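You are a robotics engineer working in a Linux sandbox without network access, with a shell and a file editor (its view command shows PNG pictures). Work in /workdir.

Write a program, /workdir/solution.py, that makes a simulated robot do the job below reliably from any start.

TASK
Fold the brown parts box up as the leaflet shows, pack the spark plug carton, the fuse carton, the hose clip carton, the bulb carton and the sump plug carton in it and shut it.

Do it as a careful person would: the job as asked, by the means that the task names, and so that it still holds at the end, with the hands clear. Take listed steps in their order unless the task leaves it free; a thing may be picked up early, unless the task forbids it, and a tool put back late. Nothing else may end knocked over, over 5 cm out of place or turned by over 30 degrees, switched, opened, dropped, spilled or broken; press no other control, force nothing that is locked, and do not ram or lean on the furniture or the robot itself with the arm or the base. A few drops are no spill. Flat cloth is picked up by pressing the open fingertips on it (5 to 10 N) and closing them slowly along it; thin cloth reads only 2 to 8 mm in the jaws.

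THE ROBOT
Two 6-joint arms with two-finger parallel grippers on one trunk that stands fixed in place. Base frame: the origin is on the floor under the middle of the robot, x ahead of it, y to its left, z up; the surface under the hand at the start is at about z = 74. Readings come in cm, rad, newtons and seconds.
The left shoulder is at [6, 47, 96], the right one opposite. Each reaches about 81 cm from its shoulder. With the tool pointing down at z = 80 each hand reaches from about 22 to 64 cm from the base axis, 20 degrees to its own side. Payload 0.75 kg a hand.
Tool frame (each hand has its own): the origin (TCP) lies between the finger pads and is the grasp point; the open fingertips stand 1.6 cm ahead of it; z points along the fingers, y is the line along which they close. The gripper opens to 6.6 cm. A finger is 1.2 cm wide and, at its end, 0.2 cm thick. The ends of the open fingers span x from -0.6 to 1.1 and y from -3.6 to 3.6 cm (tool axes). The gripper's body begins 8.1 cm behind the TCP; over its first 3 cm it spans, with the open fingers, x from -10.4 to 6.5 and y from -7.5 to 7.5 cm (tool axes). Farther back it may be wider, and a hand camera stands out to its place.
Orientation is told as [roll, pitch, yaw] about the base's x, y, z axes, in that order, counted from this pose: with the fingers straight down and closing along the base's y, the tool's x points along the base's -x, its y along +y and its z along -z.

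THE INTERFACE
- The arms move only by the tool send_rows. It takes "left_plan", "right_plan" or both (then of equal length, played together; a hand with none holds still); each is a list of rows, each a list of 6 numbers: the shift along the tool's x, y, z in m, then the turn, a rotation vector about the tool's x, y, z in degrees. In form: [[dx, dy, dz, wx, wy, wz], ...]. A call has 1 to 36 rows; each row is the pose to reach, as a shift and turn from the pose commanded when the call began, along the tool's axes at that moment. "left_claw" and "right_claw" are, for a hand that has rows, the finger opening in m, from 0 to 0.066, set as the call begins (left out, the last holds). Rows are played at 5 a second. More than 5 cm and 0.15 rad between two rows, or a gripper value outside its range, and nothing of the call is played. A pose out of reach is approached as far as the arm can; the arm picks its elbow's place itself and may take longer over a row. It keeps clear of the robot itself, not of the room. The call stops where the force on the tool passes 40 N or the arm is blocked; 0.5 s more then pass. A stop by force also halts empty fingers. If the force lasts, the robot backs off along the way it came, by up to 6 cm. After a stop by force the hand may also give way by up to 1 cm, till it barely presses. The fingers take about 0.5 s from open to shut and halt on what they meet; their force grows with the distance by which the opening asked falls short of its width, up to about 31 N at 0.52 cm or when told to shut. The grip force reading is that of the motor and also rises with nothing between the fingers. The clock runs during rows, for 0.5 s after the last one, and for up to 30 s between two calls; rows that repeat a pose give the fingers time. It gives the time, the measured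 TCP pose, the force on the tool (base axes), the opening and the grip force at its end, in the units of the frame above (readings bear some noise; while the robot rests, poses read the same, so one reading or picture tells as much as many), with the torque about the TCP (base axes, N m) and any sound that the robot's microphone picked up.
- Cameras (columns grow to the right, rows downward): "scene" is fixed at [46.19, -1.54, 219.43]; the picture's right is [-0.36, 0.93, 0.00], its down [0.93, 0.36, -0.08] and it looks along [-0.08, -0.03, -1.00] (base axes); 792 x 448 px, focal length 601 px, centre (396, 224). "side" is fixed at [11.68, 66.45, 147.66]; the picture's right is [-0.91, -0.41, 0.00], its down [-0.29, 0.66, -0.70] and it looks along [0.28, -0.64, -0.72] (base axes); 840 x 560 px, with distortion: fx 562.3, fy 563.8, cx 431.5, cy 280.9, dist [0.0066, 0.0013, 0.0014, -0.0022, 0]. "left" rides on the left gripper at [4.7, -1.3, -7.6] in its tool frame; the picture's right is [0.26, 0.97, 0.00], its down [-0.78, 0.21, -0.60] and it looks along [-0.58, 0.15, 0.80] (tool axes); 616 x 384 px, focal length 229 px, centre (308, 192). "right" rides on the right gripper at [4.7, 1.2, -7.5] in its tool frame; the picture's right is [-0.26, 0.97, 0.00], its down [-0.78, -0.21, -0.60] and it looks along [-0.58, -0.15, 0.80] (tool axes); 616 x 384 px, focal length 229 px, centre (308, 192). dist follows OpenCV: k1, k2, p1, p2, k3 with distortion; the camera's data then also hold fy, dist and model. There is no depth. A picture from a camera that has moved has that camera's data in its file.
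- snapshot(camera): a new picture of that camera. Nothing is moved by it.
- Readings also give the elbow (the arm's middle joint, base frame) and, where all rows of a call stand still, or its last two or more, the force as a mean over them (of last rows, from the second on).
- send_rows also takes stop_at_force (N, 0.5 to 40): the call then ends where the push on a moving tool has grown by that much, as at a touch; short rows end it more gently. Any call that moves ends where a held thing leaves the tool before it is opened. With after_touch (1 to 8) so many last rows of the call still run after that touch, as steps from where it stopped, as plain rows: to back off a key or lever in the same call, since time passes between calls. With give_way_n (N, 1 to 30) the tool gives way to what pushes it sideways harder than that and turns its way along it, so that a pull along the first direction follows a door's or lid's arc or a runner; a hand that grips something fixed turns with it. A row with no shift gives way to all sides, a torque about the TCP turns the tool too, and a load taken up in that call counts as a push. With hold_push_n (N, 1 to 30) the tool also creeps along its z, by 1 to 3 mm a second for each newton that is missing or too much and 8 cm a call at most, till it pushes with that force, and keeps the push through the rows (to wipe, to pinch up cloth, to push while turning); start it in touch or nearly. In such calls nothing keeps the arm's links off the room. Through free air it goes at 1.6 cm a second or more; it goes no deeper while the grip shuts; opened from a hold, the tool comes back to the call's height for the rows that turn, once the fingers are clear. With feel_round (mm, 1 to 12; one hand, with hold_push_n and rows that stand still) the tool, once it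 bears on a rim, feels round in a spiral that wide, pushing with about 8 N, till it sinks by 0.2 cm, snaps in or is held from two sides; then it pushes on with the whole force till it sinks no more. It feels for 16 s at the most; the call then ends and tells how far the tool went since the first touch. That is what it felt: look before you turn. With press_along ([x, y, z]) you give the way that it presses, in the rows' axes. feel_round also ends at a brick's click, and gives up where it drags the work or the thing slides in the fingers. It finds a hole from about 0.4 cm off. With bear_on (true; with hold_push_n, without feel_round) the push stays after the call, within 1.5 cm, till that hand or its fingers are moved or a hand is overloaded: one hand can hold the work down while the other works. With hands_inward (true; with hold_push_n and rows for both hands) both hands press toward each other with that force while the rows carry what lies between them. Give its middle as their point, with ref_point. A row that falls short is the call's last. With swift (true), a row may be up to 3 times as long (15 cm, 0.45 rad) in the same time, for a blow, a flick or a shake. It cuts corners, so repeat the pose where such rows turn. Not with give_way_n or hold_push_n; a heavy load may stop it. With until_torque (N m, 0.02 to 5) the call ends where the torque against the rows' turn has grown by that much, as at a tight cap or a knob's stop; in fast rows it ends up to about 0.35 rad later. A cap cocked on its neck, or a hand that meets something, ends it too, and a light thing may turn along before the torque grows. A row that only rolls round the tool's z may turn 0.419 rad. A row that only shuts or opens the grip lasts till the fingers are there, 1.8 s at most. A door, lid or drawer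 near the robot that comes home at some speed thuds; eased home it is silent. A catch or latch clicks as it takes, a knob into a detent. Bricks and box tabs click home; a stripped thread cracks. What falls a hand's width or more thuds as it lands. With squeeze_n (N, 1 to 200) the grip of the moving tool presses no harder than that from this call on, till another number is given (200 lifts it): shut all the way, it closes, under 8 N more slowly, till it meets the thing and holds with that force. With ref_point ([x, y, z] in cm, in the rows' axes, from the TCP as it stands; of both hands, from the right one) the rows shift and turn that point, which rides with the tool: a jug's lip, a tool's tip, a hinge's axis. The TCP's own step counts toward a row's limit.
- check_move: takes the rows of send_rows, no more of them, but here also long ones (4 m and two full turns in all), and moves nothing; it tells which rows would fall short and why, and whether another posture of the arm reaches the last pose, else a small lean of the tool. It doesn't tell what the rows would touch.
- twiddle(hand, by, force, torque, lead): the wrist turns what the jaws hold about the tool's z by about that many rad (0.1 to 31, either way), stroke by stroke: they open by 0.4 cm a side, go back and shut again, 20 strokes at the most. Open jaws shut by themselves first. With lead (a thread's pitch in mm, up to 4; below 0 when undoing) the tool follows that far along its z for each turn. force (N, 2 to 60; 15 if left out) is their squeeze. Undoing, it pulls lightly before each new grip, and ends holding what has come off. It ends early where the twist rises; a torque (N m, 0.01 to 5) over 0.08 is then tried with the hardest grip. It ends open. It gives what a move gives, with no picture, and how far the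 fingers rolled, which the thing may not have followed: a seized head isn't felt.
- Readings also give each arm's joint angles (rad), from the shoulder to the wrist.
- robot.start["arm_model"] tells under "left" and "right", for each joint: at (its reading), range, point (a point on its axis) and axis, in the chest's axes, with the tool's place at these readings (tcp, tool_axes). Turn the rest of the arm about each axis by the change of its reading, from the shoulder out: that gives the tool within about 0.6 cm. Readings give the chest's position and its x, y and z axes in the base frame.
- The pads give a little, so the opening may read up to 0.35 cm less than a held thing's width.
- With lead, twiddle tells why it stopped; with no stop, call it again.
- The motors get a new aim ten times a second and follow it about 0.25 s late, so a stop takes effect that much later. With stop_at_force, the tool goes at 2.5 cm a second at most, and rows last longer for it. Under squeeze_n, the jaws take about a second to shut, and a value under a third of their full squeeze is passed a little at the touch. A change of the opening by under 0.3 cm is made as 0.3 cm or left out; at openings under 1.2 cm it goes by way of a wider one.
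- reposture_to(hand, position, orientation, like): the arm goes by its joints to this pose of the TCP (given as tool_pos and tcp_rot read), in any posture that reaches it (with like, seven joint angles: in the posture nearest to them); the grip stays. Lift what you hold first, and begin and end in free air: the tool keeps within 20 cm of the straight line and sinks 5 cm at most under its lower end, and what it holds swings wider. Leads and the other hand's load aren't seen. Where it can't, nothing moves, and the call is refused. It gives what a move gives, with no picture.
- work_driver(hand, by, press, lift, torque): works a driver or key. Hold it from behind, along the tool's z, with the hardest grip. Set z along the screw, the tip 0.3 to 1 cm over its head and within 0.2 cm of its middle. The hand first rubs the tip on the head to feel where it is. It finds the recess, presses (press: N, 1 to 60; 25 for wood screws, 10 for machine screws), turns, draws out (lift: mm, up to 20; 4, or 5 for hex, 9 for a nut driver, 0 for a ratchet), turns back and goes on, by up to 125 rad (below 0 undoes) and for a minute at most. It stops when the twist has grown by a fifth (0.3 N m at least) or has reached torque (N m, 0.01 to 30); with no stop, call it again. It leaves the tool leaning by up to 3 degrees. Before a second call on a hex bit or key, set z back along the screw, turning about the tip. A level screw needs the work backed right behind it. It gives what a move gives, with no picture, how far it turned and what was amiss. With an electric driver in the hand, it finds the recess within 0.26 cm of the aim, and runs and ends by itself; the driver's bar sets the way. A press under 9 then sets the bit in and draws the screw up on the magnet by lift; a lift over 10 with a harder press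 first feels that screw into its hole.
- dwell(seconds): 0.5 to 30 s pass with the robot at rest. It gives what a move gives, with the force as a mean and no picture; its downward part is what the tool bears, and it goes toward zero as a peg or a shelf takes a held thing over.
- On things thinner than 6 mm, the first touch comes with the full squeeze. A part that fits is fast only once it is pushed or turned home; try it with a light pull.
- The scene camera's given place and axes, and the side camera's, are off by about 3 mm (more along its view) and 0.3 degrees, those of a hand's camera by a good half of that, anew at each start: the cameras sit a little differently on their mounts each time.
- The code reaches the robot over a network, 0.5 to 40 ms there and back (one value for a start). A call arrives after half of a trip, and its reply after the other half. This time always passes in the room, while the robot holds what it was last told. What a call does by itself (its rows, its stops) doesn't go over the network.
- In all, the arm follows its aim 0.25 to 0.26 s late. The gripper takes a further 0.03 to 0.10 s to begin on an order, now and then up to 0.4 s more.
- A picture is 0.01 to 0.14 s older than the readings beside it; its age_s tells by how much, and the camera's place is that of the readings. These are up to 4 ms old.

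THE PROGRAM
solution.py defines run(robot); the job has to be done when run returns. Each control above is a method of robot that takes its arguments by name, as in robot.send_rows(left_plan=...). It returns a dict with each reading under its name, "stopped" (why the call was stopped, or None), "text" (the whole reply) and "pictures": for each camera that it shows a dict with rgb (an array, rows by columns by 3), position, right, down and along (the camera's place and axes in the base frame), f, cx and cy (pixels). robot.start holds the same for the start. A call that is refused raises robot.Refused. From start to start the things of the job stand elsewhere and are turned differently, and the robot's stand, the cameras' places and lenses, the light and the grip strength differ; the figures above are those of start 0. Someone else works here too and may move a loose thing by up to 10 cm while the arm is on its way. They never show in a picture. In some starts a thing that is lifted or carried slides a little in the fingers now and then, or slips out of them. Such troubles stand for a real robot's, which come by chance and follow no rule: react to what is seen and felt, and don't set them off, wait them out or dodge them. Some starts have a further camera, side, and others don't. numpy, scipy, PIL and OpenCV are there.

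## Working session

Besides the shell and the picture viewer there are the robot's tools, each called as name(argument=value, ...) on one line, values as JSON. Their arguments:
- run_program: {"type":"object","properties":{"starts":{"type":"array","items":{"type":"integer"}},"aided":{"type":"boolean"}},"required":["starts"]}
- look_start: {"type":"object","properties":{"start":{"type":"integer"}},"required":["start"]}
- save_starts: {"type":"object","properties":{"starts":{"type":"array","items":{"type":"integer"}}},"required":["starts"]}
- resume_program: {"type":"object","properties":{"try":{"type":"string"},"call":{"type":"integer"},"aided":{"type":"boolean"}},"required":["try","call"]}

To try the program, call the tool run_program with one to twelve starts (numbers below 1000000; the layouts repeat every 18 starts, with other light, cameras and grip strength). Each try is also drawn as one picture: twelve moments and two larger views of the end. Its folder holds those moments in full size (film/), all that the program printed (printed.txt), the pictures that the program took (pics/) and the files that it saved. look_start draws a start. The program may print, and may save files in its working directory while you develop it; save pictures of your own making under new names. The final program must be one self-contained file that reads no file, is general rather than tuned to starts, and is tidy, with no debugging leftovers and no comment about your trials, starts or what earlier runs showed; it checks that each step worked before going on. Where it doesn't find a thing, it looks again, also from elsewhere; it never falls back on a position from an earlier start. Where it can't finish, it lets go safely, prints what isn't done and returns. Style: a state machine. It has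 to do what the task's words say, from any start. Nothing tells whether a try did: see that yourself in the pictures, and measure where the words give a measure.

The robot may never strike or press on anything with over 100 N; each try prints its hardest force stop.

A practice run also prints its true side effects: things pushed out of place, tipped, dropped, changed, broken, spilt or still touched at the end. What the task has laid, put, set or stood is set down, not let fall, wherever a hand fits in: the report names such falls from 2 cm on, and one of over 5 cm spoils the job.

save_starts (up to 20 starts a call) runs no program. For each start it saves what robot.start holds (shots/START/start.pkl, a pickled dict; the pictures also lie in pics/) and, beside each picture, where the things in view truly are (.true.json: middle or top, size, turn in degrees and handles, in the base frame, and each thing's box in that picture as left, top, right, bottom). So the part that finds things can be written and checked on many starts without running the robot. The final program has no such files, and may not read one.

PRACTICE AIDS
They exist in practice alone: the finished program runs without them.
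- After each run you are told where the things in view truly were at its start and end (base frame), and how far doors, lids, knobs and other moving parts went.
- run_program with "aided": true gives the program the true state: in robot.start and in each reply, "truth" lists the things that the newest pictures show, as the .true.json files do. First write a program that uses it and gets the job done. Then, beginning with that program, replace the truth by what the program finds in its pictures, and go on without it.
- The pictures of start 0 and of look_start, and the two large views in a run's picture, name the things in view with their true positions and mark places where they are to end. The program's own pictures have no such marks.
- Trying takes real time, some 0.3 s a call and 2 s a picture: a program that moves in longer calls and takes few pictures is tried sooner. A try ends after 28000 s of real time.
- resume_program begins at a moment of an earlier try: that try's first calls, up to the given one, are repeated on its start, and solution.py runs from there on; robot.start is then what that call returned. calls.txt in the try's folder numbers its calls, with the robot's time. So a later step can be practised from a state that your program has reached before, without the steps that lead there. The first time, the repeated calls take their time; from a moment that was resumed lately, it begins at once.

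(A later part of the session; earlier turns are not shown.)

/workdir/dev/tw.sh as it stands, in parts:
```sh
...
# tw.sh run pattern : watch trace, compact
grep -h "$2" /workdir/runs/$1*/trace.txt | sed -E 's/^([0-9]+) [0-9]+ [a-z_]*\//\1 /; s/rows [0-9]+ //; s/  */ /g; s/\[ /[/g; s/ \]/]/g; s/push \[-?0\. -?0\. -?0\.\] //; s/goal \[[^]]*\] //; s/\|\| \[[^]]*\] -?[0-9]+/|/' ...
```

```bash
cd /workdir/runs; for s in 3 6 7 8 10 11 12 13 14 15 16 17; do echo == $s; grep -h "latch_front" 067_start$s/trace.txt | sed -n '5,12p' | sed -n '1p;5,8p' | sed -E 's/^([0-9]+) [0-9]+ [a-z_]*\/latch_front/\1 /; s/rows [0-9]+ //; s/  */ /g; s/\[ /[/g; s/ \]/]/g; s/goal \[[^]]*\] //; s/gap 0.0//; s/ [0-9.?]+ [0-9.?]+ foot/ foot/' | cut -c1-150; done
```

```text
== 3
335 r off [0.59 -0.4 -0.35] F [-3.12 2.69 12.] push [0. -5. -11.]  || [-0.25 -0.64] 2 90.5 59.5 120.0 foot -6.78 0.62
351 l off [0.04 -0. 0.24] F [4.01 -6.72 12.6] push [0. 0. -5.]  || [-0.25 -0.74] 2 90.5 61.1 118.4 foot -6.78 0.60
355 r off [2.47 -1.75 0.11] F [-3.5 0. 0.1] push [0. -6. 0.]  || [-0.88 -1.82] 11 90.5 60.3 119.1 foot -6.77 0.61
359 l off [0.06 0.2 0.17] F [2.46 -1.57 24.] push [0. 0. -21.19]  || [-0.88 -1.82] 11 89.9 80.4 100.0 foot -6.79 0.39
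363 l off [0.17 0.21 0.04] F [0.79 -0.32 28.6] push [0. 0. -27.06]  || [-0.88 -1.82] 11 89.9 81.6 98.8 foot -6.78 0.38
== 6
313 r off [0.63 -0.59 -0.15] F [-0.44 8.09 11.1] push [-0. -5. -11.]  || [-0.25 -0.13] 3 90.5 59.7 119.8 foot -6.78 0.62
329 l off [0.2 0.09 0.19] F [8.75 -8.35 15.8] push [0. 0. -5.]  || [-0.25 -0.13] 3 90.5 69.5 110.5 foot -6.78 0.51
333 r off [2. -1.56 0.31] F [-4.24 -2.23 0.5] push [-0. -6. 0.]  || [-0.93 -0.95] 9 90.3 69.4 110.6 foot -6.78 0.52
337 l off [0.01 0.33 0.19] F [3.01 -0.21 27.3] push [0. 0. -20.35]  || [-1.03 -0.95] 9 89.8 80.4 100.0 foot -6.79 0.40
341 l off [-0.06 0.33 0.2] F [1.2 0.14 28.7] push [0. 0. -23.75]  || [-1.03 -0.95] 9 89.9 80.5 99.9 foot -6.79 0.39
== 7
395 l off [0.38 -0.53 0.12] F [-1.69 6.68 10.3] push [-0. -5. -11.]  || [-0.18 -0.03] -3 89.9 72.3 107.9 foot -6.79 0.49
411 r off [0.22 -0.04 0.04] F [2.79 -6.56 10.2] push [0. 0. -5.]  || [-0.17 -0.13] -3 90.5 80.2 100.2 foot -6.78 0.39
415 l off [2.29 -1.92 0.45] F [-3.26 -2.84 -1.] push [-0. -6. 0.]  || [-0.76 -1.24] -10 89.7 84.6 95.8 foot -6.78 0.35
419 r off [0.22 0.01 -0.1] F [-0.2 -0.1 25.2] push [0. 0. -23.27]  || [-0.76 -1.24] -10 89.6 94.8 85.6 foot -6.78 0.23
423 r off [0.22 0.01 -0.1] F [1.2 -0.18 30.8] push [0. 0. -28.37]  || [-0.76 -1.24] -10 89.6 94.9 85.5 foot -6.78 0.23
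== 8
290 r off [0.81 -0.59 -0.29] F [-1.74 4.52 10.6] push [-0. -5. -11.]  || [-0.43 -0.41] 3 90.5 59.7 119.8 foot -6.78 0.62
306 l off [0.3 0.08 0.12] F [5.7 -7.78 14.3] push [0. 0. -5.]  || [-0.43 -0.41] 3 90.5 64.5 115.3 foot -6.78 0.57
310 r off [2.32 -1.54 -0.21] F [-2.39 0.53 0.1] push [-0. -6. 0.]  || [-0.94 -1.2] 8 90.4 62.7 117.0 foot -6.79 0.59
314 l off [0.17 0.14 0.03] F [-0.48 1.21 23.1] push [0. 0. -21.91]  || [-0.94 -1.3] 8 89.6 80.5 99.9 foot -6.79 0.40
318 l off [0.18 0.15 -0.03] F [-0.37 2.31 31.1] push [0. 0. -28.55]  || [-0.94 -1.3] 8 89.6 86.3 94.2 foot -6.79 0.33
== 10
282 r off [0.32 -0.47 -0.17] F [-0.89 7.83 11.8] push [-0. -5. -11.]  || [-1.13 -0.56] 3 90.5 59.7 119.8 foot -6.78 0.62
298 l off [0.03 0.06 0.07] F [2.77 -4.78 9.3] push [0. 0. -5.]  || [-1.03 -0.76] 3 90.5 59.8 119.6 foot -6.77 0.62
302 l off [0.07 0.08 0.1] F [3.37 -4.89 12.5] push [0. 0. -6.64]  || [-1.03 -0.76] 3 90.5 62.2 117.4 foot -6.78 0.59
306 r off [1.97 -1.75 0.18] F [-4.3 0.11 0.3] push [0. -6. 0.]  || [-1.66 -1.65] 9 90.5 64.9 114.9 foot -6.78 0.56
310 l off [0.03 0.17 -0.03] F [0.88 -0.82 23.5] push [0. 0. -21.76]  || [-1.66 -1.65] 10 89.6 80.8 99.6 foot -6.79 0.39
== 11
347 r off [0.34 -0.37 -0.09] F [-2.7 4.7 11.] push [0. -5. -11.]  || [-0.68 0.17] 2 90.5 59.4 120.1 foot -6.79 0.62
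363 l off [0.05 -0.05 0.24] F [4.7 -6.3 13.2] push [0. 0. -5.]  || [-0.68 0.07] 2 90.5 64.3 115.3 foot -6.77 0.57
367 r off [1.81 -0.93 -0.59] F [-2.2 1.3 -3.7] push [-0. -6. 0.]  || [-1.08 -0.33] 6 90.5 64.4 115.4 foot -6.79 0.57
371 l off [0.03 0.09 0.17] F [0.7 -0.6 22.5] push [0. 0. -19.17]  || [-1.08 -0.33] 6 89.8 80.4 100.0 foot -6.79 0.40
375 l off [-0.02 0.11 0.2] F [0.2 -0.8 30.3] push [0. 0. -26.28]  || [-1.08 -0.43] 6 90.1 80.5 99.9 foot -6.78 0.39
== 12
344 r off [0.31 -0.31 -0.08] F [0.31 7.19 14.2] push [0. -5. -11.]  || [-0.12 -0.4] 2 90.5 59.2 120.3 foot -6.79 0.62
360 l off [0.26 0.03 0.06] F [5.71 -6.67 12.4] push [0. 0. -5.]  || [-0.12 -0.6] 2 90.5 62.1 117.5 foot -6.78 0.59
364 r off [2.12 -1.57 -0.17] F [-3.8 -0.09 -3.2] push [0. -6. 0.]  || [-0.65 -1.39] 9 90.5 60.7 118.9 foot -6.79 0.61
368 l off [0.3 0.16 0.01] F [1.8 -0.05 25.1] push [0. 0. -20.83]  || [-0.75 -1.49] 9 89.8 80.7 99.7 foot -6.79 0.39
372 l off [0.25 0.13 -0.04] F [1.31 0.16 29.] push [0. 0. -25.95]  || [-0.75 -1.49] 9 90.1 81.0 99.4 foot -6.78 0.39
== 13
396 r off [0.38 -0.42 -0.09] F [-3.31 2.77 8.8] push [-0. -5. -11.]  || [-0.62 -0.33] 3 90.5 59.8 119.7 foot -6.78 0.62
412 l off [0.08 -0.01 0.13] F [6.09 -7.06 13.9] push [0. 0. -5.]  || [-0.61 -0.43] 3 90.5 63.7 116.0 foot -6.78 0.58
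416 r off [2.75 -2.01 0.34] F [-4.18 -2.97 -0.4] push [-0. -6. 0.]  || [-2.15 -1.99] 17 90.0 60.3 114.5 foot -6.36 0.64
420 l off [-0.05 0.17 0.18] F [1.87 0.68 26.2] push [0. 0. -21.49]  || [-2.15 -1.99] 17 89.6 70.0 105.1 foot -6.34 0.54
424 l off [-0.05 0.17 0.18] F [2.59 0.2 31.3] push [0. 0. -25.78]  || [-2.15 -1.99] 17 89.6 70.1 105.0 foot -6.34 0.54
== 14
333 r off [0.2 -0.41 -0.12] F [-3.3 4.2 10.3] push [0. -5. -11.]  || [-0.08 0.24] 2 90.5 59.4 120.1 foot -6.79 0.62
349 l off [0.09 -0.11 0.15] F [4.3 -7.2 13.4] push [0. 0. -5.]  || [0.02 0.14] 2 90.5 60.2 119.3 foot -6.78 0.61
353 r off [1.89 -1.25 -0.27] F [-2.5 1.1 -0.4] push [0. -6. 0.]  || [-0.58 -0.36] 7 90.5 60.2 119.3 foot -6.78 0.61
357 l off [0. -0.01 0.09] F [2.8 -0.9 22.2] push [0. 0. -19.29]  || [-0.58 -0.36] 7 89.8 80.2 100.2 foot -6.79 0.40
361 l off [0.01 -0. 0.07] F [0.4 0.2 30.2] push [0. 0. -26.49]  || [-0.58 -0.36] 7 90.1 80.4 100.0 foot -6.79 0.39
== 15
353 r off [0.38 -0.48 -0.05] F [0.21 8.4 12.8] push [-0. -5. -11.]  || [-0.27 -0.48] 2 89.9 72.4 107.8 foot -6.79 0.49
369 l off [0.18 -0.01 0.03] F [3.92 -6.15 9.8] push [0. 0. -5.]  || [-0.27 -0.68] 3 90.5 79.8 100.6 foot -6.78 0.40
373 r off [2.51 -2.15 0.24] F [-3.93 -2.15 -0.1] push [-0. -6. 0.]  || [-0.89 -1.97] 10 89.8 83.9 96.6 foot -6.79 0.35
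377 l off [0.23 0.03 -0.21] F [2.18 -1.33 25.6] push [0. 0. -22.75]  || [-0.89 -1.97] 10 89.6 94.8 85.6 foot -6.78 0.23
381 l off [0.16 0.07 -0.09] F [2.17 -2.43 30.1] push [0. 0. -27.46]  || [-0.89 -1.97] 10 89.7 94.8 85.6 foot -6.78 0.23
== 16
407 r off [0.3 -0.52 -0.1] F [-1.36 4.21 11.] push [0. -5. -11.]  || [-0.57 -0.26] 2 90.5 59.5 120.0 foot -6.78 0.62
423 l off [0.19 0.1 0.17] F [6.12 -8.36 15.3] push [0. 0. -5.]  || [-0.57 -0.26] 2 90.5 64.3 115.4 foot -6.78 0.57
427 r off [1.78 -1.17 -0.84] F [-4.5 -0.06 -4.5] push [-0. -6. 0.]  || [-1.18 -0.86] 7 90.5 63.6 116.1 foot -6.78 0.58
431 l off [0.06 0.17 0.08] F [1.6 -0.32 24.2] push [0. 0. -20.44]  || [-1.28 -0.96] 8 89.7 80.3 100.1 foot -6.79 0.40
435 l off [0.04 0.27 0.13] F [-0.6 0.41 30.5] push [0. 0. -26.25]  || [-1.28 -0.96] 8 90.2 80.6 99.8 foot -6.78 0.39
== 17
307 l off [0.52 -0.48 -0.05] F [-2.88 3.99 11.6] push [0. -5. -11.]  || [-0.21 -0.38] -3 90.5 59.5 120.0 foot -6.78 0.62
323 r off [0.24 0.01 0.2] F [3.98 -3.73 9.5] push [0. 0. -5.]  || [-0.21 -0.48] -3 90.5 59.6 119.9 foot -6.78 0.62
327 r off [0.21 0.03 0.38] F [4.2 -6.24 14.8] push [0. 0. -6.53]  || [-0.21 -0.48] -3 90.5 60.2 119.3 foot -6.78 0.61
331 l off [2.47 -1.84 -0.06] F [-4.21 -0.17 -0.2] push [0. -6. 0.]  || [-1.04 -1.46] -10 90.5 62.2 117.4 foot -6.78 0.59
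335 r off [0.12 -0.03 0.16] F [1.02 0.77 22.4] push [0. 0. -20.81]  || [-1.04 -1.56] -11 89.7 80.2 100.1 foot -6.78 0.40
```

```bash
cd /workdir/runs; sed -n '/^back_wall/,$p' 067_start3/out.txt | head -40 | cut -c1-170; echo ======; sed -n '/^back_wall/,$p' 067_start17/out.txt | head -20 | cut -c1-170; echo =====; sed -n '/^lid_panels/,$p' 067_start8/out.txt | cut -c1-190
```

```text
back_wall @553 t=787
  set_aside['bulb'] @553 t=787
    transfer['bulb'] @553 t=787
      spot@559 moved 0.3 bulb [ 30.94 -43.33  75.1 ] [6.  3.4 2.2] err [ 0.64 -0.63  0.  ] -3 tilt 0
  set_aside['bulb'] @559 t=801
    transfer['bulb'] @559 t=801
      spot@562 moved 0.2 bulb [ 31.05 -43.5   75.1 ] [6.  3.4 2.2] err [ 0.75 -0.8   0.  ] 0 tilt 0
  set_aside['bulb'] @562 t=804
    transfer['bulb'] @562 t=804
      spot@565 moved 0.2 bulb [ 30.99 -43.26  75.1 ] [6.  3.4 2.2] err [ 0.69 -0.56  0.  ] -1 tilt 0
  set_aside['bulb'] @565 t=807
    transfer['bulb'] @565 t=807
      spot@568 moved 0.2 bulb [ 30.85 -43.15  75.1 ] [6.  3.4 2.2] err [ 0.55 -0.45  0.  ] 0 tilt 0
  set_aside['bulb'] @568 t=810
    transfer['bulb'] @568 t=810
      spot@571 moved 0.2 bulb [ 31.03 -43.33  75.1 ] [6.  3.4 2.2] err [ 0.73 -0.63  0.  ] -1 tilt 0
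  set_aside['bulb'] @571 t=812
    transfer['bulb'] @571 t=812
      spot@574 moved 0.2 bulb [ 30.89 -43.17  75.1 ] [6.  3.4 2.2] err [ 0.59 -0.47  0.  ] 0 tilt 0
  set_aside['bulb'] @574 t=815
    transfer['bulb'] @574 t=815
      spot@577 moved 0.2 bulb [ 31.01 -43.26  75.1 ] [6.  3.4 2.2] err [ 0.71 -0.56  0.  ] -1 tilt 0
  set_aside['bulb'] @577 t=818
    transfer['bulb'] @577 t=818
      spot@580 moved 0.1 bulb [ 30.95 -43.14  75.1 ] [6.  3.4 2.2] err [ 0.65 -0.44  0.  ] 2 tilt 0
  set_aside['bulb'] @580 t=821
    transfer['bulb'] @580 t=821
      spot@583 moved 0.2 bulb [ 30.91 -43.35  75.1 ] [6.  3.4 2.2] err [ 0.61 -0.65  0.  ] -3 tilt 0
  set_aside['bulb'] @583 t=823
    transfer['bulb'] @583 t=823
      spot@586 moved 0.2 bulb [ 30.89 -43.17  75.1 ] [6.  3.4 2.2] err [ 0.59 -0.47  0.  ] -1 tilt 0
  set_aside['bulb'] @586 t=826
    transfer['bulb'] @586 t=826
      spot@589 moved 0.1 bulb [ 31.   -43.23  75.1 ] [6.  3.4 2.2] err [ 0.7  -0.53  0.  ] -1 tilt 0
  set_aside['bulb'] @589 t=829
    transfer['bulb'] @589 t=829
      spot@592 moved 0.0 bulb [ 31.01 -43.24  75.1 ] [6.  3.4 2.2] err [ 0.71 -0.54  0.  ] -1 tilt 0
  set_aside['bulb'] @592 t=832
    transfer['bulb'] @592 t=832
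      spot@595 moved 0.0 bulb [ 31.01 -43.21  75.1 ] [6.  3.4 2.2] err [ 0.71 -0.51  0.  ] 1 tilt 0
======
back_wall @528 t=735
  set_aside['fuse'] @528 t=735
Could not raise the back wall: there is no room for the fuse carton
come_clear @528 t=735
take_stock['BACK_WALL'] @539 t=757
      look@540 box [40.89 -4.49] 359.8 err [ 0.29 -0.09] 0.8 near wing=102(92.1)
       spark plug [57.67 41.99 75.15] [9.  2.3 2.3] err [0.17 0.09 0.05] 2 tilt 0
       fuse [37.16 37.82 75.  ] [7.  2.8 2. ] err [ 0.16 -0.08  0.  ] -6 tilt 0
       hose clip [50.61 33.49 75.2 ] [6.5 3.4 2.4] err [0.21 0.09 0.  ] 0 tilt 0
       bulb [ 25.   -31.99  75.1 ] [6.  3.4 2.2] err [0.1  0.11 0.  ] -4 tilt 0
       sump plug [ 47.85 -42.5   75.1 ] [5.5 4.  2.2] err [ 0.15 -0.3   0.  ] 1 tilt 0
      look@544 box [40.88 -4.49] 359.8 err [ 0.28 -0.09] 0.8 back=-0(-0.0) near wing=102(92.1)
back_wall @544 t=765
  set_aside['fuse'] @544 t=765
Could not raise the back wall: there is no room for the fuse carton
come_clear @544 t=765
take_stock['BACK_WALL'] @552 t=777
      look@553 box [40.89 -4.5 ] 359.8 err [ 0.29 -0.1 ] 0.8 near wing=102(92.1)
       spark plug [57.66 41.96 75.15] [9.  2.3 2.3] err [0.16 0.06 0.05] 2 tilt 0
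       fuse [37.14 37.81 75.  ] [7.  2.8 2. ] err [ 0.14 -0.09  0.  ] -6 tilt 0
=====
lid_panels @387 t=556
      look@390 box [40.62  3.05] 182.4 err [0.22 0.15] 0.4 
  hold_down['left', 16, 38] @390 t=556
      look@395 box [40.61  3.03] 182.4 err [0.21 0.13] 0.4 
  start_panel['right', 42, 0.3] @399 t=567
      ground -0.12
      look@413 box [40.62  3.07] 182.6 err [0.22 0.07] -0.4 near wing=2(3.2)
      ground -0.16
      look@428 box [40.46  3.47] 185.4 err [0.26 0.07] 0.4 near wing=17(16.5)
  crease_lid_panel['near wing', 150] @428 t=598
      look@439 box [41.06  4.44] 190.1 err [0.26 0.14] 0.1 near wing=43(41.5)
  crease_lid_panel['near wing', 165] @439 t=621
      look@450 box [41.1   4.49] 190.1 err [0.2  0.09] 0.1 near wing=100(101.6)
  start_panel['right', 42, 0.3] @451 t=647
Could not fold the lid's wings and flap: the right arm cannot reach [55.0, -14.0, 80.0]
come_clear @452 t=648
take_stock['LID_PANELS'] @463 t=671
      look@464 box [41.46  5.3 ] 191.2 err [0.16 0.1 ] 0.2 
       spark plug [32.29 49.22 75.15] [9.  2.3 2.3] err [0.29 0.22 0.05] -1 tilt 0
       fuse [56.31 46.12 75.  ] [7.  2.8 2. ] err [0.21 0.22 0.  ] -1 tilt 0
       hose clip [43.84 42.11 75.2 ] [6.5 3.4 2.4] err [0.14 0.21 0.  ] -1 tilt 0
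       bulb [ 38.6  -49.18  75.1 ] [6.  3.4 2.2] err [0.1  0.12 0.  ] 2 tilt 0
       sump plug [ 49.53 -41.59  75.1 ] [5.5 4.  2.2] err [0.13 0.01 0.  ] 0 tilt 0
      look@468 box [41.47  5.29] 191.2 err [0.17 0.09] 0.2 flap=1(0.5) near wing=98(101.5) far wing=1(0.6)
lid_panels @468 t=679
      look@470 box [41.47  5.31] 191.2 err [0.17 0.11] 0.2 
  drag_box @470 t=679
      look@475 box [41.51  5.29] 191.2 err [0.21 0.09] 0.2 
      look@483 box [40.02  3.51] 183.5 err [0.22 0.11] -0.5 far front ear=82(89.6)
  hold_down['left', 16, 38] @483 t=698
      look@488 box [40.    3.48] 183.5 err [0.2  0.08] -0.5 far front ear=82(89.6)
  start_panel['right', 42, 0.3] @495 t=712
  start_panel['right', 42, 0.3] @496 t=713
      ground -0.37
      look@512 box [37.99  1.21] 179.6 err [0.19 0.11] -0.4 far wing=0(0.7)
   !! call 520 stopped: stopped in row 3 (left hand): the arm was blocked; the commanded pose is now the measured one | clock: 740.4 left_tool_pos: [41.25, -11.54, 76.36] left_tcp_rot: [-0.6
Could not fold the lid's wings and flap: stopped in row 3 (left hand): the arm was blocked; the commanded pose is now the measured one
come_clear @520 t=740
take_stock['LID_PANELS'] @532 t=765
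      look@533 box [37.82  2.19] 178.8 err [0.22 0.09] -0.2 
       spark plug [32.34 49.28 75.15] [9.  2.3 2.3] err [0.34 0.28 0.05] -1 tilt 0
       fuse [56.31 46.1  75.  ] [7.  2.8 2. ] err [0.21 0.2  0.  ] -1 tilt 0
       hose clip [43.86 42.11 75.2 ] [6.5 3.4 2.4] err [0.16 0.21 0.  ] -2 tilt 0
       bulb [ 38.61 -49.15  75.1 ] [6.  3.4 2.2] err [0.11 0.15 0.  ] 2 tilt 0
       sump plug [ 49.53 -41.59  75.1 ] [5.5 4.  2.2] err [0.13 0.01 0.  ] 0 tilt 0
      look@537 box [37.82  2.17] 178.8 err [0.22 0.07] -0.2 flap=1(0.5) near wing=98(101.4) far wing=-0(0.1)
lid_panels @537 t=773
      look@539 box [37.83  2.21] 178.8 err [0.23 0.11] -0.2 
  drag_box @539 t=773
Could not fold the lid's wings and flap: the left hand cannot press at [38.0, 5.0, 74.0]
come_clear @539 t=773
Not done: fold the lid's wings and flap; raise the back wall; pack the cartons; shut the lid
end @547 t=787 real 1653 cpu 41
```

```bash
cd /workdir/runs; sed -n '/^sides/,/^front_wall/p' 067_start16/out.txt | cut -c1-210; cat ../dev/lay.py
```

```text
sides @34 t=72
  set_aside['spark plug'] @34 t=72
    transfer['spark plug'] @34 t=72
      spot@37 moved 0.5 spark plug [36.03 35.51 75.15] [9.  2.3 2.3] err [-0.07  0.21  0.05] -0 tilt 0
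      set_down['spark plug'] @43 t=89
      spot@52 moved 0.1 spark plug [35.95 44.08 75.15] [9.  2.3 2.3] err [-0.15  0.08  0.05] -1 tilt 0
  set_aside['fuse'] @52 t=99
    transfer['fuse'] @52 t=99
      spot@55 moved 0.9 fuse [24.43 30.1  75.4 ] [7.  2.  2.8] err [-0.67  0.2   0.4 ] 1 tilt 0
  set_aside['fuse'] @55 t=104
    transfer['fuse'] @55 t=104
      spot@58 moved 0.2 fuse [24.5  29.95 75.4 ] [7.  2.  2.8] err [-0.6   0.05  0.4 ] 0 tilt 0
  set_aside['fuse'] @62 t=113
    transfer['fuse'] @62 t=113
      spot@65 moved 0.5 fuse [24.03 29.69 75.4 ] [7.  2.  2.8] err [-0.57 -0.01  0.4 ] 0 tilt 0
  set_aside['fuse'] @69 t=121
    slide['fuse'] @69 t=121
      spot@72 moved 0.7 fuse [23.37 29.46 75.4 ] [7.  2.  2.8] err [-0.73  0.06  0.4 ] -0 tilt 0
      spot@80 moved 7.9 fuse [23.97 29.22 75.  ] [7.  2.8 2. ] err [-0.13 -0.18  0.  ] 0 tilt 0
  set_aside['fuse'] @80 t=136
    slide['fuse'] @80 t=136
      spot@83 moved 0.7 fuse [23.42 29.34 75.4 ] [7.  2.  2.8] err [-0.68 -0.06  0.4 ] -0 tilt 0
      spot@93 moved 3.9 fuse [26.95 31.36 75.4 ] [7.  2.  2.8] err [0.25 0.46 0.4 ] 1 tilt 0
  set_aside['sump plug'] @93 t=152
    transfer['sump plug'] @93 t=152
      spot@98 moved 0.0 sump plug [ 46.36 -32.36  75.1 ] [5.5 4.  2.2] err [0.06 0.24 0.  ] -1 tilt 0
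      set_down['sump plug'] @104 t=172
      spot@112 moved 0.3 sump plug [ 47.73 -35.85  75.1 ] [5.5 4.  2.2] err [0.03 0.25 0.  ] -1 tilt 0
  drag_box @112 t=180
      look@117 box [41.19  6.55] 162.1 err [-0.01  0.35] 0.1 
      look@125 box [40.62  3.87] 179.8 err [0.02 0.27] -0.2 
  hold_down['right', 2.5] @125 t=198
      look@130 box [40.62  3.86] 179.9 err [0.02 0.26] -0.1 
  raise_side[1] @135 t=209
    start_panel['left', 46, 0.9] @135 t=209
      ground 0.09
      look@150 box [40.63  3.84] 180.1 err [0.03 0.24] 0.1 near front ear=22(21.7)
  crease_side[1, 150] @163 t=253
      look@174 box [40.71  3.83] 180.0 err [0.01 0.23] -0.0 near side=91(90.8) near front ear=-27(-27.2)
  raise_side[-1] @175 t=280
    start_panel['left', 46, 0.9] @175 t=280
      ground 0.06
      look@189 box [40.68  3.83] 179.7 err [-0.02  0.33] -0.3 far front ear=27(27.3)
  crease_side[-1, 150] @202 t=322
      look@217 box [40.62  3.89] 179.9 err [0.02 0.29] -0.1 far side=94(94.0) far front ear=49(-39.6) far back ear=-30(-39.6)
front_ears @219 t=352
  hold_down['right', 15] @219 t=352
      look@224 box [40.62  3.94] 179.9 err [0.02 0.24] -0.1 far front ear=49(-39.6) far back ear=-32(-39.6)
  turn_front_ear[-1, 151] @227 t=362
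Could not turn the front ears in: the fingers missed the far front ear
come_clear @230 t=367
take_stock['FRONT_EARS'] @242 t=390
      look@243 box [40.65  3.49] 179.7 err [0.05 0.29] -0.3 far front ear=49(-39.6)
       spark plug [36.14 44.66 75.15] [9.  2.3 2.3] err [0.04 0.66 0.05] 1 tilt 0
       fuse [26.79 31.43 75.  ] [7.  2.8 2. ] err [0.09 0.53 0.  ] 5 tilt 0
       hose clip [49.23 34.08 75.2 ] [6.5 3.4 2.4] err [0.13 0.38 0.  ] 1 tilt 0
       bulb [ 29.69 -39.09  75.1 ] [6.  3.4 2.2] err [0.09 0.91 0.  ] -6 tilt 0
       sump plug [ 47.8  -35.86  75.1 ] [5.5 4.  2.2] err [0.1  0.24 0.  ] -1 tilt 0
      look@247 box [40.65  3.47] 179.7 err [0.05 0.27] -0.3 near front ear=-27(-27.1) far front ear=-38(-39.6)
front_ears @247 t=397
  set_aside['fuse'] @247 t=397
    transfer['fuse'] @247 t=397
      spot@250 moved 0.2 fuse [26.63 31.31 75.  ] [7.  2.8 2. ] err [-0.07  0.41  0.  ] 2 tilt 0
      set_down['fuse'] @256 t=411
   !! call 261 stopped: stopped in row 8 (left hand): the force on the tool passed its limit at 42 N (the readings are from after the stop); the commanded pose is now the measured one | clock: 416.9 left_tool_p
Could not turn the front ears in: stopped in row 8 (left hand): the force on the tool passed its limit at 42 N (the readings are from after the stop); the commanded pose is now the measured one
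come_clear @261 t=417
take_stock['FRONT_EARS'] @274 t=436
      look@275 box [40.65  3.48] 179.7 err [0.05 0.28] -0.3 
       spark plug [36.17 44.67 75.15] [9.  2.3 2.3] err [0.07 0.67 0.05] 1 tilt 0
       fuse [26.56 31.57 75.  ] [7.  2.8 2. ] err [0.06 0.57 0.  ] 4 tilt 0
       hose clip [49.17 34.11 75.2 ] [6.5 3.4 2.4] err [0.07 0.41 0.  ] 1 tilt 0
       bulb [ 29.7  -39.13  75.1 ] [6.  3.4 2.2] err [0.1  0.87 0.  ] -6 tilt 0
       sump plug [ 47.8 -35.8  75.1] [5.5 4.  2.2] err [0.1 0.3 0. ] -0 tilt 0
      look@279 box [40.65  3.47] 179.7 err [0.05 0.27] -0.3 near front ear=-27(-27.1) far front ear=-38(-39.6)
front_ears @279 t=444
  hold_down['right', 15] @279 t=444
      look@284 box [40.65  3.48] 179.7 err [0.05 0.28] -0.3 
  turn_front_ear[-1, 151] @289 t=458
      look@302 box [40.45  3.6 ] 180.4 err [0.05 0.3 ] 0.4 far front ear=90(87.9)
  turn_front_ear[1, 151] @302 t=490
      look@319 box [40.38  3.58] 180.5 err [-0.02  0.28] 0.5 near front ear=87(87.4)
front_wall @322 t=531
from dry2 import *
ims=[]
for n in map(int,sys.argv[1:]):
    g=Dry(n); g.find_blank(); P=Picture(g.robot.start['pictures']['scene'])
    im=np.ascontiguousarray(P.from_above(P.data['rgb'])[:,:,::-1]); k=3
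    big=grid((0,89.5),(-80,79.5),step=1)
    xs=np.arange(0,90,.5/k); ys=np.arange(-80,80,.5/k); pts=np.stack(np.broadcast_arrays(xs[:,None],ys,74.),-1)
    im=np.ascontiguousarray(P.sample(P.data['rgb'],P.project(pts))[:,:,::-1])
    for m,col in ((g.bench,(0,255,0)),(g.leaflet,(255,0,255)),(g.room_needed(FOLDING_PLACE),(0,0,255)),(g.room_needed(PACKING_PLACE),(0,160,255))):
        c,_=cv2.findContours(cv2.resize(m.astype(np.uint8),None,fx=k,fy=k,interpolation=0),cv2.RETR_LIST,cv2.CHAIN_APPROX_SIMPLE); cv2.drawContours(im,c,-1,col,1)
    for c in g.cartons:
        q=c.pose.p+np.array([(1,1,0),(1,-1,0),(-1,-1,0),(-1,1,0)])*c.size/2@c.pose.R.T
        cv2.polylines(im,[np.round(np.c_[(q[:,1]+80)*2*k,q[:,0]*2*k]).astype(np.int32)],True,(0,255,255),1)
    cv2.line(im,(0,18*2*k),(2000,18*2*k),(255,255,0))
    im=np.ascontiguousarray(im[::-1,::-1][60:-40]); cv2.putText(im,str(n),(5,25),0,.9,(0,255,255),2); ims.append(im)
if len(ims)%2: ims.append(ims[0]*0)
cv2.imwrite('v.png',np.vstack([np.hstack(ims[i:i+2]) for i in range(0,len(ims),2)]))
```

```bash
cd /workdir/runs; for d in 065_start{0,1,2,4,5,9} 067_start{3,6,7,8,10,11,12,14,15,16,17}; do echo -n "$d: "; sed -n '/^lid_panels/,/^back_wall\|^come_clear/p' $d/out.txt | grep "look@\|ground" | sed -E 's/ *look@[0-9]+ box \[ *([-0-9.]+) +([-0-9.]+) *\] ([-0-9.]+) err \[[^]]*\] [-0-9.]+ ?/\1,\2,\3 /; s/ *ground /g/; s/(near|far) (front|back) ear=[-0-9]+\([-0-9.]+\)//g; s/(top|inner)=[-0-9]+\([-0-9.]+\)//g; s/near wing/nw/; s/far wing/fw/' | awk '{split($1,a,","); if (a[3]!="") {printf "[%.1f %s] ", a[3], $2} else printf "%s ", $1}' ; echo; done
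```

```text
065_start0: [179.9 ] [179.8 ] [180.1 ] [180.1 ] g-0.01 [180.1 nw=18(19.4)] [180.2 nw=104(93.7)] g-0.05 [179.8 nw=104(93.7)] [179.7 fw=96(95.7)] g-0.02 [179.8 flap=18(17.5)] [179.7 flap=76(76.6)] 
065_start1: [181.1 ] [181.1 ] g0.03 [181.2 nw=18(19.2)] [181.2 nw=103(92.8)] g0.08 [181.1 nw=103(92.8)] [181.1 fw=91(95.7)] g0.14 [181.0 flap=21(20.8)] [181.0 flap=75(75.9)] 
065_start2: [182.1 ] [182.1 ] [180.6 ] [180.6 ] g-0.07 [180.7 nw=18(18.6)] [180.7 nw=101(91.8)] g-0.08 [180.4 nw=101(91.8)] [180.3 fw=96(96.5)] g-0.07 [180.3 flap=18(18.5)] [180.3 flap=74(75.2)] 
065_start4: [180.1 ] [179.8 ] [179.8 ] [179.8 ] g0.00 [180.3 nw=14(15.8)] [180.2 nw=106(94.6)] g0.12 [180.0 nw=105(94.5)] [179.8 nw=104(94.5)] g0.10 [180.1 flap=19(18.7)] [180.0 flap=75(76.2)] 
065_start5: [180.9 ] [180.9 ] g-0.05 [182.1 nw=18(17.8)] [182.1 nw=102(91.3)] g-0.30 [181.8 nw=102(91.3)] [181.7 nw=99(91.3)] g-0.28 [181.8 flap=17(15.2)] [181.8 flap=76(76.7)] 
065_start9: [179.7 ] [179.6 ] g0.02 [179.8 nw=17(18.9)] [179.8 nw=99(93.5)] g0.02 [179.8 fw=18(18.7)] [179.8 fw=95(95.9)] g0.01 [179.8 flap=19(18.1)] [179.9 flap=74(74.4)] 
067_start3: [179.0 ] [179.0 ] g-0.18 [179.1 nw=15(15.8)] [179.0 nw=104(91.8)] g-0.43 [178.9 nw=104(91.7)] [178.9 nw=100(91.7)] g-0.34 [178.9 flap=18(18.0)] [178.9 flap=77(77.4)] 
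067_start6: [182.1 ] [182.1 ] g-0.03 [182.2 nw=25(25.6)] [182.2 nw=101(93.7)] g-0.10 [182.2 fw=10(11.4)] [182.1 fw=95(96.0)] g-0.13 [182.1 flap=18(17.8)] [182.1 flap=76(76.3)] 
067_start7: [-1.2 ] [-1.2 ] g0.03 [-1.6 nw=15(17.0)] [-1.6 nw=99(92.8)] g0.09 [-1.6 fw=19(19.3)] [-1.6 fw=96(96.3)] g0.10 [-1.6 flap=19(18.2)] [-1.6 flap=74(75.8)] 
067_start8: [182.4 ] [182.4 ] g-0.12 [182.6 nw=2(3.2)] g-0.16 [185.4 nw=17(16.5)] [190.1 nw=43(41.5)] [190.1 nw=100(101.6)] [191.2 ] [191.2 ] [183.5 ] [183.5 ] g-0.37 [179.6 fw=0(0.7)] [178.8 ] 
067_start10: [185.6 ] [185.6 ] [178.6 ] [178.6 ] g-0.05 [178.8 nw=18(17.7)] [178.8 nw=100(92.8)] g-0.12 [178.8 fw=15(15.7)] [178.8 fw=94(94.3)] g-0.09 [178.6 flap=16(15.0)] [178.7 flap=72(72.6)] 
067_start11: [180.7 ] [180.7 ] g-0.11 [180.9 nw=13(14.8)] [180.8 nw=100(91.5)] g-0.13 [180.5 nw=99(91.5)] [180.4 fw=99(99.1)] g-0.13 [180.5 flap=16(15.2)] [180.5 flap=76(76.5)] 
067_start12: [182.7 ] [182.7 ] g-0.01 [182.9 nw=17(18.2)] [182.9 nw=99(93.0)] g0.09 [182.7 fw=18(19.0)] [182.6 fw=93(92.9)] g0.05 [182.6 flap=17(17.1)] [182.6 flap=76(77.2)] 
067_start14: [182.4 ] [182.3 ] g-0.02 [182.6 nw=20(20.2)] [182.4 nw=106(91.1)] g0.13 [182.3 nw=105(91.1)] [182.7 fw=97(96.3)] g0.09 [182.5 flap=19(18.4)] [182.5 flap=75(76.4)] 
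067_start15: [184.1 ] [184.1 ] [177.9 ] [177.9 ] g0.08 [178.1 nw=25(24.5)] [178.1 nw=100(92.2)] g0.11 [178.0 fw=15(17.6)] [177.9 fw=91(94.4)] g0.08 [177.9 flap=19(17.9)] [177.9 flap=72(72.2)] 
067_start16: [182.6 ] [182.6 ] g-0.00 [182.9 nw=17(19.2)] [183.0 nw=101(93.0)] g0.12 [182.9 nw=100(93.0)] [182.8 fw=99(99.4)] g0.12 [182.7 flap=21(21.2)] [182.8 flap=75(76.6)] 
067_start17: [353.5 ] [353.6 ] [359.7 ] [359.7 ] g-0.08 [359.6 nw=21(22.4)] [359.5 nw=105(92.2)] g-0.20 [359.8 nw=104(92.2)] [359.7 nw=100(92.1)] g-0.11 [359.8 flap=15(13.9)] [359.9 flap=76(77.2)] 
```

```bash
cd /workdir/dev; awk '$1>=395 && $1<=440' ../runs/067_start8/trace.txt | sed -E 's/^([0-9]+) [0-9]+ [a-z_]*\//\1 /; s/rows [0-9]+ //; s/  */ /g; s/\[ /[/g; s/ \]/]/g; s/push \[-?0\. -?0\. -?0\.\] //' | cut -c1-150 | head -60
```

```text
396 hold_down l goal [-0.25 15.01 2.76] off [0.18 0.05 -0.2] F [2.54 -3.91 -0.1] gap 0.0
397 hold_down l goal [-0.25 15.01 1.66] off [0.21 0.09 0.] F [3.41 -4.55 2.4] gap 0.0
398 hold_down l goal [-0.25 15.01 1.66] off [0.13 0.14 0.07] F [-4.89 9.91 20.] push [0. 0. -22.] gap 0.0
399 567 lid_panels r goal [-0. 27.83 12.39] off [0.04 -0.02 -0.17] F [-0.82 -0.57 -0.4] gap 0.0
400 start_panel r goal [12.12 20.05 10.18] off [-0.03 -0.13 -0.07] F [-0.16 -1.49 -0.5] gap 6.36
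401 start_panel r goal [12.12 20.05 3.18] off [0.09 -0.05 -0.18] F [0.46 -0.92 1.4] gap 6.36
402 start_panel r goal [12.12 20.05 3.18] off [0.02 0.06 -0.01] F [-0.66 -1.47 -1.3] gap 6.36
403 start_panel r goal [11.92 20.05 1.73] off [0.12 0.19 0.14] F [3.94 5.74 8.2] push [0. 0. -2.] gap 6.44
404 start_panel r goal [11.32 20.05 1.76] off [0.5 0.08 0.11] F [10.22 4.98 10.7] push [-3. -0. -2.] gap 6.55
405 start_panel l goal [-0.25 15.01 1.66] off [0.12 0.1 -0.01] F [-3.6 9.66 20.3] push [6. 0. -27.] gap 0.0
405 start_panel r goal [11.22 20.05 1.76] off [-0.51 0.37 0.08] F [8.23 0.66 4.8] push [-10. -0. -2.] gap 6.51
406 start_panel l goal [-0.25 15.01 1.66] off [0.12 0.09 0.05] F [-3.93 6.47 21.4] push [6.11 0. -27.] gap 0.0
406 start_panel r goal [11.15 20.05 2.65] off [-0.51 0.37 -0.12] F [6.45 -1.27 -3.7] push [-10.18 -0. 0.59] gap 6.51
407 start_panel l goal [-0.25 15.01 1.66] off [0.15 0.05 -0.09] F [-2.18 7.8 20.8] push [5.45 0. -27.] gap 0.0
407 start_panel r goal [10.89 20.05 3.55] off [-0.36 0.4 -0.25] F [4.34 -1.48 -4.9] push [-9.08 0. -0.78] gap 6.47
408 start_panel l goal [-0.25 15.01 1.66] off [0.18 0.08 -0.02] F [0.64 5.68 19.6] push [4.44 -0. -27.] gap 0.0
408 start_panel r goal [10.06 20.05 4.88] off [-0.61 0.52 -0.05] F [0.39 -0.32 -2.1] push [-7.4 0. -2.52] gap 6.36
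409 start_panel l goal [-0.25 15.01 1.66] off [0.15 0.11 -0.04] F [6.08 8.95 20.6] push [0. 0. -27.] gap 0.0
409 start_panel r goal [10.36 20.05 4.88] off [1.17 -0.5 -0.06] F [-1.26 -1.45 -0.6] gap 6.36
410 start_panel r goal [12.22 20.05 4.88] off [1.17 -0.4 -0.1] F [-1.34 -1.04 -1.5] gap 6.36
414 start_panel r goal [12.12 20.05 10.18] off [1.15 -0.44 -0.52] F [0.21 0.19 -1.1] gap 6.36
415 start_panel r goal [12.12 20.05 3.18] off [1.34 -0.46 -0.31] F [0.4 0.08 1.] gap 6.36
416 start_panel r goal [12.12 20.05 3.18] off [-0.43 -0.19 0.17] F [0.14 0.89 -1.4] gap 6.36
417 start_panel r goal [12.12 20.05 3.18] off [-0.06 0.02 0.03] F [-1.29 -1.94 -0.4] gap 6.36
418 start_panel r goal [11.92 20.05 1.73] off [0.18 0.17 0.08] F [6.07 5.93 12.3] push [0. 0. -2.] gap 6.44
419 start_panel r goal [11.32 20.05 1.72] off [0.65 0.06 0.1] F [13.94 4.97 15.2] push [-3. -0. -2.] gap 6.59
420 start_panel l goal [-0.19 15.05 1.66] off [-0.15 -0.18 0.01] F [-2.61 2.02 22.] push [7.2 0. -27.] gap 0.0
420 start_panel r goal [11.22 20.05 1.72] off [-0.97 0.52 0.11] F [14.68 -0.67 5.5] push [-12. -0. -2.] gap 6.59
421 start_panel l goal [-0.19 15.05 1.66] off [-0.43 -0.37 -0.01] F [-3.88 2.68 21.2] push [7.3 0. -27.] gap 0.0
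421 start_panel r goal [11.15 20.05 2.6] off [-1.31 0.7 -0.06] F [10.85 -1.39 -2.7] push [-12.16 0. 0.31] gap 6.59
422 start_panel l goal [-0.19 15.05 1.66] off [-0.46 -0.35 -0.04] F [-3.73 3.87 23.3] push [6.46 -0. -27.] gap 0.0
422 start_panel r goal [10.89 20.05 3.51] off [-1.37 0.75 -0.1] F [8.81 -2.2 -4.2] push [-10.77 -0. -1.32] gap 6.55
423 start_panel l goal [-0.19 15.05 1.66] off [-0.49 -0.31 0.04] F [-2.59 4.62 22.2] push [5.2 -0. -27.] gap 0.0
423 start_panel r goal [10.06 20.05 4.84] off [-1.16 0.75 -0.17] F [5.22 -1.84 -2.2] push [-8.66 0. -3.35] gap 6.47
424 start_panel l goal [-0.19 15.05 1.66] off [-0.49 -0.31 -0.01] F [8.21 4.53 23.] push [0. 0. -27.] gap 0.0
424 start_panel r goal [10.36 20.05 4.84] off [-0.15 0.03 0.03] F [-1.68 -1.73 -2.3] gap 6.36
425 start_panel r goal [12.22 20.05 4.84] off [-0.2 0.06 -0.04] F [-1.37 -1.44 -1.5] gap 6.36
429 crease_lid_panel r goal [12.12 20.05 3.02] off [0.01 0.12 0.07] F [2.25 0.39 0.4] gap 6.36
430 crease_lid_panel r goal [11.72 20.05 2.07] off [-0.01 0.03 -0.12] F [1.71 1.04 0.6] gap 6.36
431 crease_lid_panel r goal [8.54 20.05 4.85] off [-0.24 0.14 -0.41] F [1.91 -2.09 -4.8] push [-3. 0. 0.] gap 6.44
432 crease_lid_panel r goal [5.96 22.99 5.08] off [-0.07 0.34 -0.16] F [4.26 -2.71 1.7] push [-3.86 0. -1.04] gap 6.47
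433 crease_lid_panel r goal [3.87 23.31 3.64] off [0.62 0.43 -0.66] F [6.41 0.9 2.5] push [-2. 0. -3.46] gap 6.47
435 crease_lid_panel r goal [7.73 21.04 5.17] off [-0.01 0.14 -0.13] F [1.77 1.74 0.3] gap 6.36
436 crease_lid_panel r goal [7.73 21.04 11.17] off [-0.2 0.21 -0.08] F [0.46 0.66 -2.1] gap 6.36
440 crease_lid_panel r goal [12.12 20.05 3.02] off [-0.1 0.06 -0.07] F [2.41 2.11 1.3] gap 6.36
```

```bash
cd /workdir/runs/067_start8; sed -n '403,411p' calls.txt | cut -c1-420; cat > /tmp/offs.py <<'E'
import re,glob,sys
import numpy as np
# free-air offsets at the end of swings: look for lasting shifts
for d in sorted(glob.glob('/workdir/runs/06[57]_start*')):
    out=[]
    for l in open(d+'/trace.txt'):
        m=re.match(r'(\d+) \d+ (\S*) (\w) rows (\d+) goal \[(.*?)\] off \[(.*?)\] F \[(.*?)\] push \[(.*?)\]',l)
        if not m: continue
        g,o,F,p=[np.array(x.split(),float) for x in m.groups()[4:]]
        if g[2]>9 and not p.any() and np.linalg.norm(o[:2])>0.9 and np.linalg.norm(F)<6 and abs(g[1])<50: out.append(f'{m[1]}{m[3]}:{m[2].split("/")[-1][:8]}:{np.linalg.norm(o[:2]):.1f}')
    print(d[-11:],out)
E
python /tmp/offs.py
```

```text
403 572.7 s send_rows
404 574.1 s send_rows
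405 574.8 s send_rows
406 576.7 s send_rows
407 578.4 s send_rows
408 580.4 s send_rows
409 581.4 s send_rows
410 582.3 s send_rows
411 582.3 s snapshot
/065_start0 []
/065_start1 []
/065_start2 []
/065_start3 []
/065_start4 []
/065_start5 ['437l:drag_box:1.1', '497l:transfer:1.0', '498l:transfer:1.1', '521l:transfer:1.4', '522l:transfer:1.4', '545l:transfer:1.8', '546l:transfer:1.9', '555l:transfer:1.4', '556l:transfer:1.3', '558l:transfer:1.6', '559l:transfer:1.6']
/065_start6 ['65l:transfer:11.5']
/065_start7 []
/065_start8 []
/065_start9 []
067_start10 []
067_start11 []
067_start12 []
067_start13 []
067_start14 []
067_start15 []
067_start16 ['600l:lid_pane:1.7', '601l:transfer:1.6', '624l:drag_box:1.4', '633l:drag_box:1.1', '638l:hold_dow:1.7', '669l:transfer:1.2', '670l:transfer:1.4', '679l:transfer:1.3', '680l:transfer:1.3', '702l:transfer:1.5', '703l:transfer:1.6', '716l:transfer:1.5', '717l:transfer:1.5', '726l:transfer:1.6', '727l:transfer:1.6', '789l:close_li:1.3', '812l:shut:1.0', '816l:shut:1.1']
067_start17 []
/067_start3 []
/067_start6 []
/067_start7 []
/067_start8 ['414r:start_pa:1.2', '451r:lid_pane:1.2', '452r:start_pa:1.7', '456l:come_cle:5.8', '457r:come_cle:1.7', '458r:come_cle:1.6', '460r:come_cle:1.3', '461l:come_cle:5.8', '466l:take_sto:3.0', '471l:drag_box:4.1', '472r:drag_box:1.5', '480l:drag_box:4.0', '480r:drag_box:1.2', '484r:hold_dow:1.3', '485l:hold_dow:5.9', '495r:lid_pane:1.1', '496r:lid_pane:1.1', '497r:start_pa:1.6', '513r:start_pa:2.9']
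```

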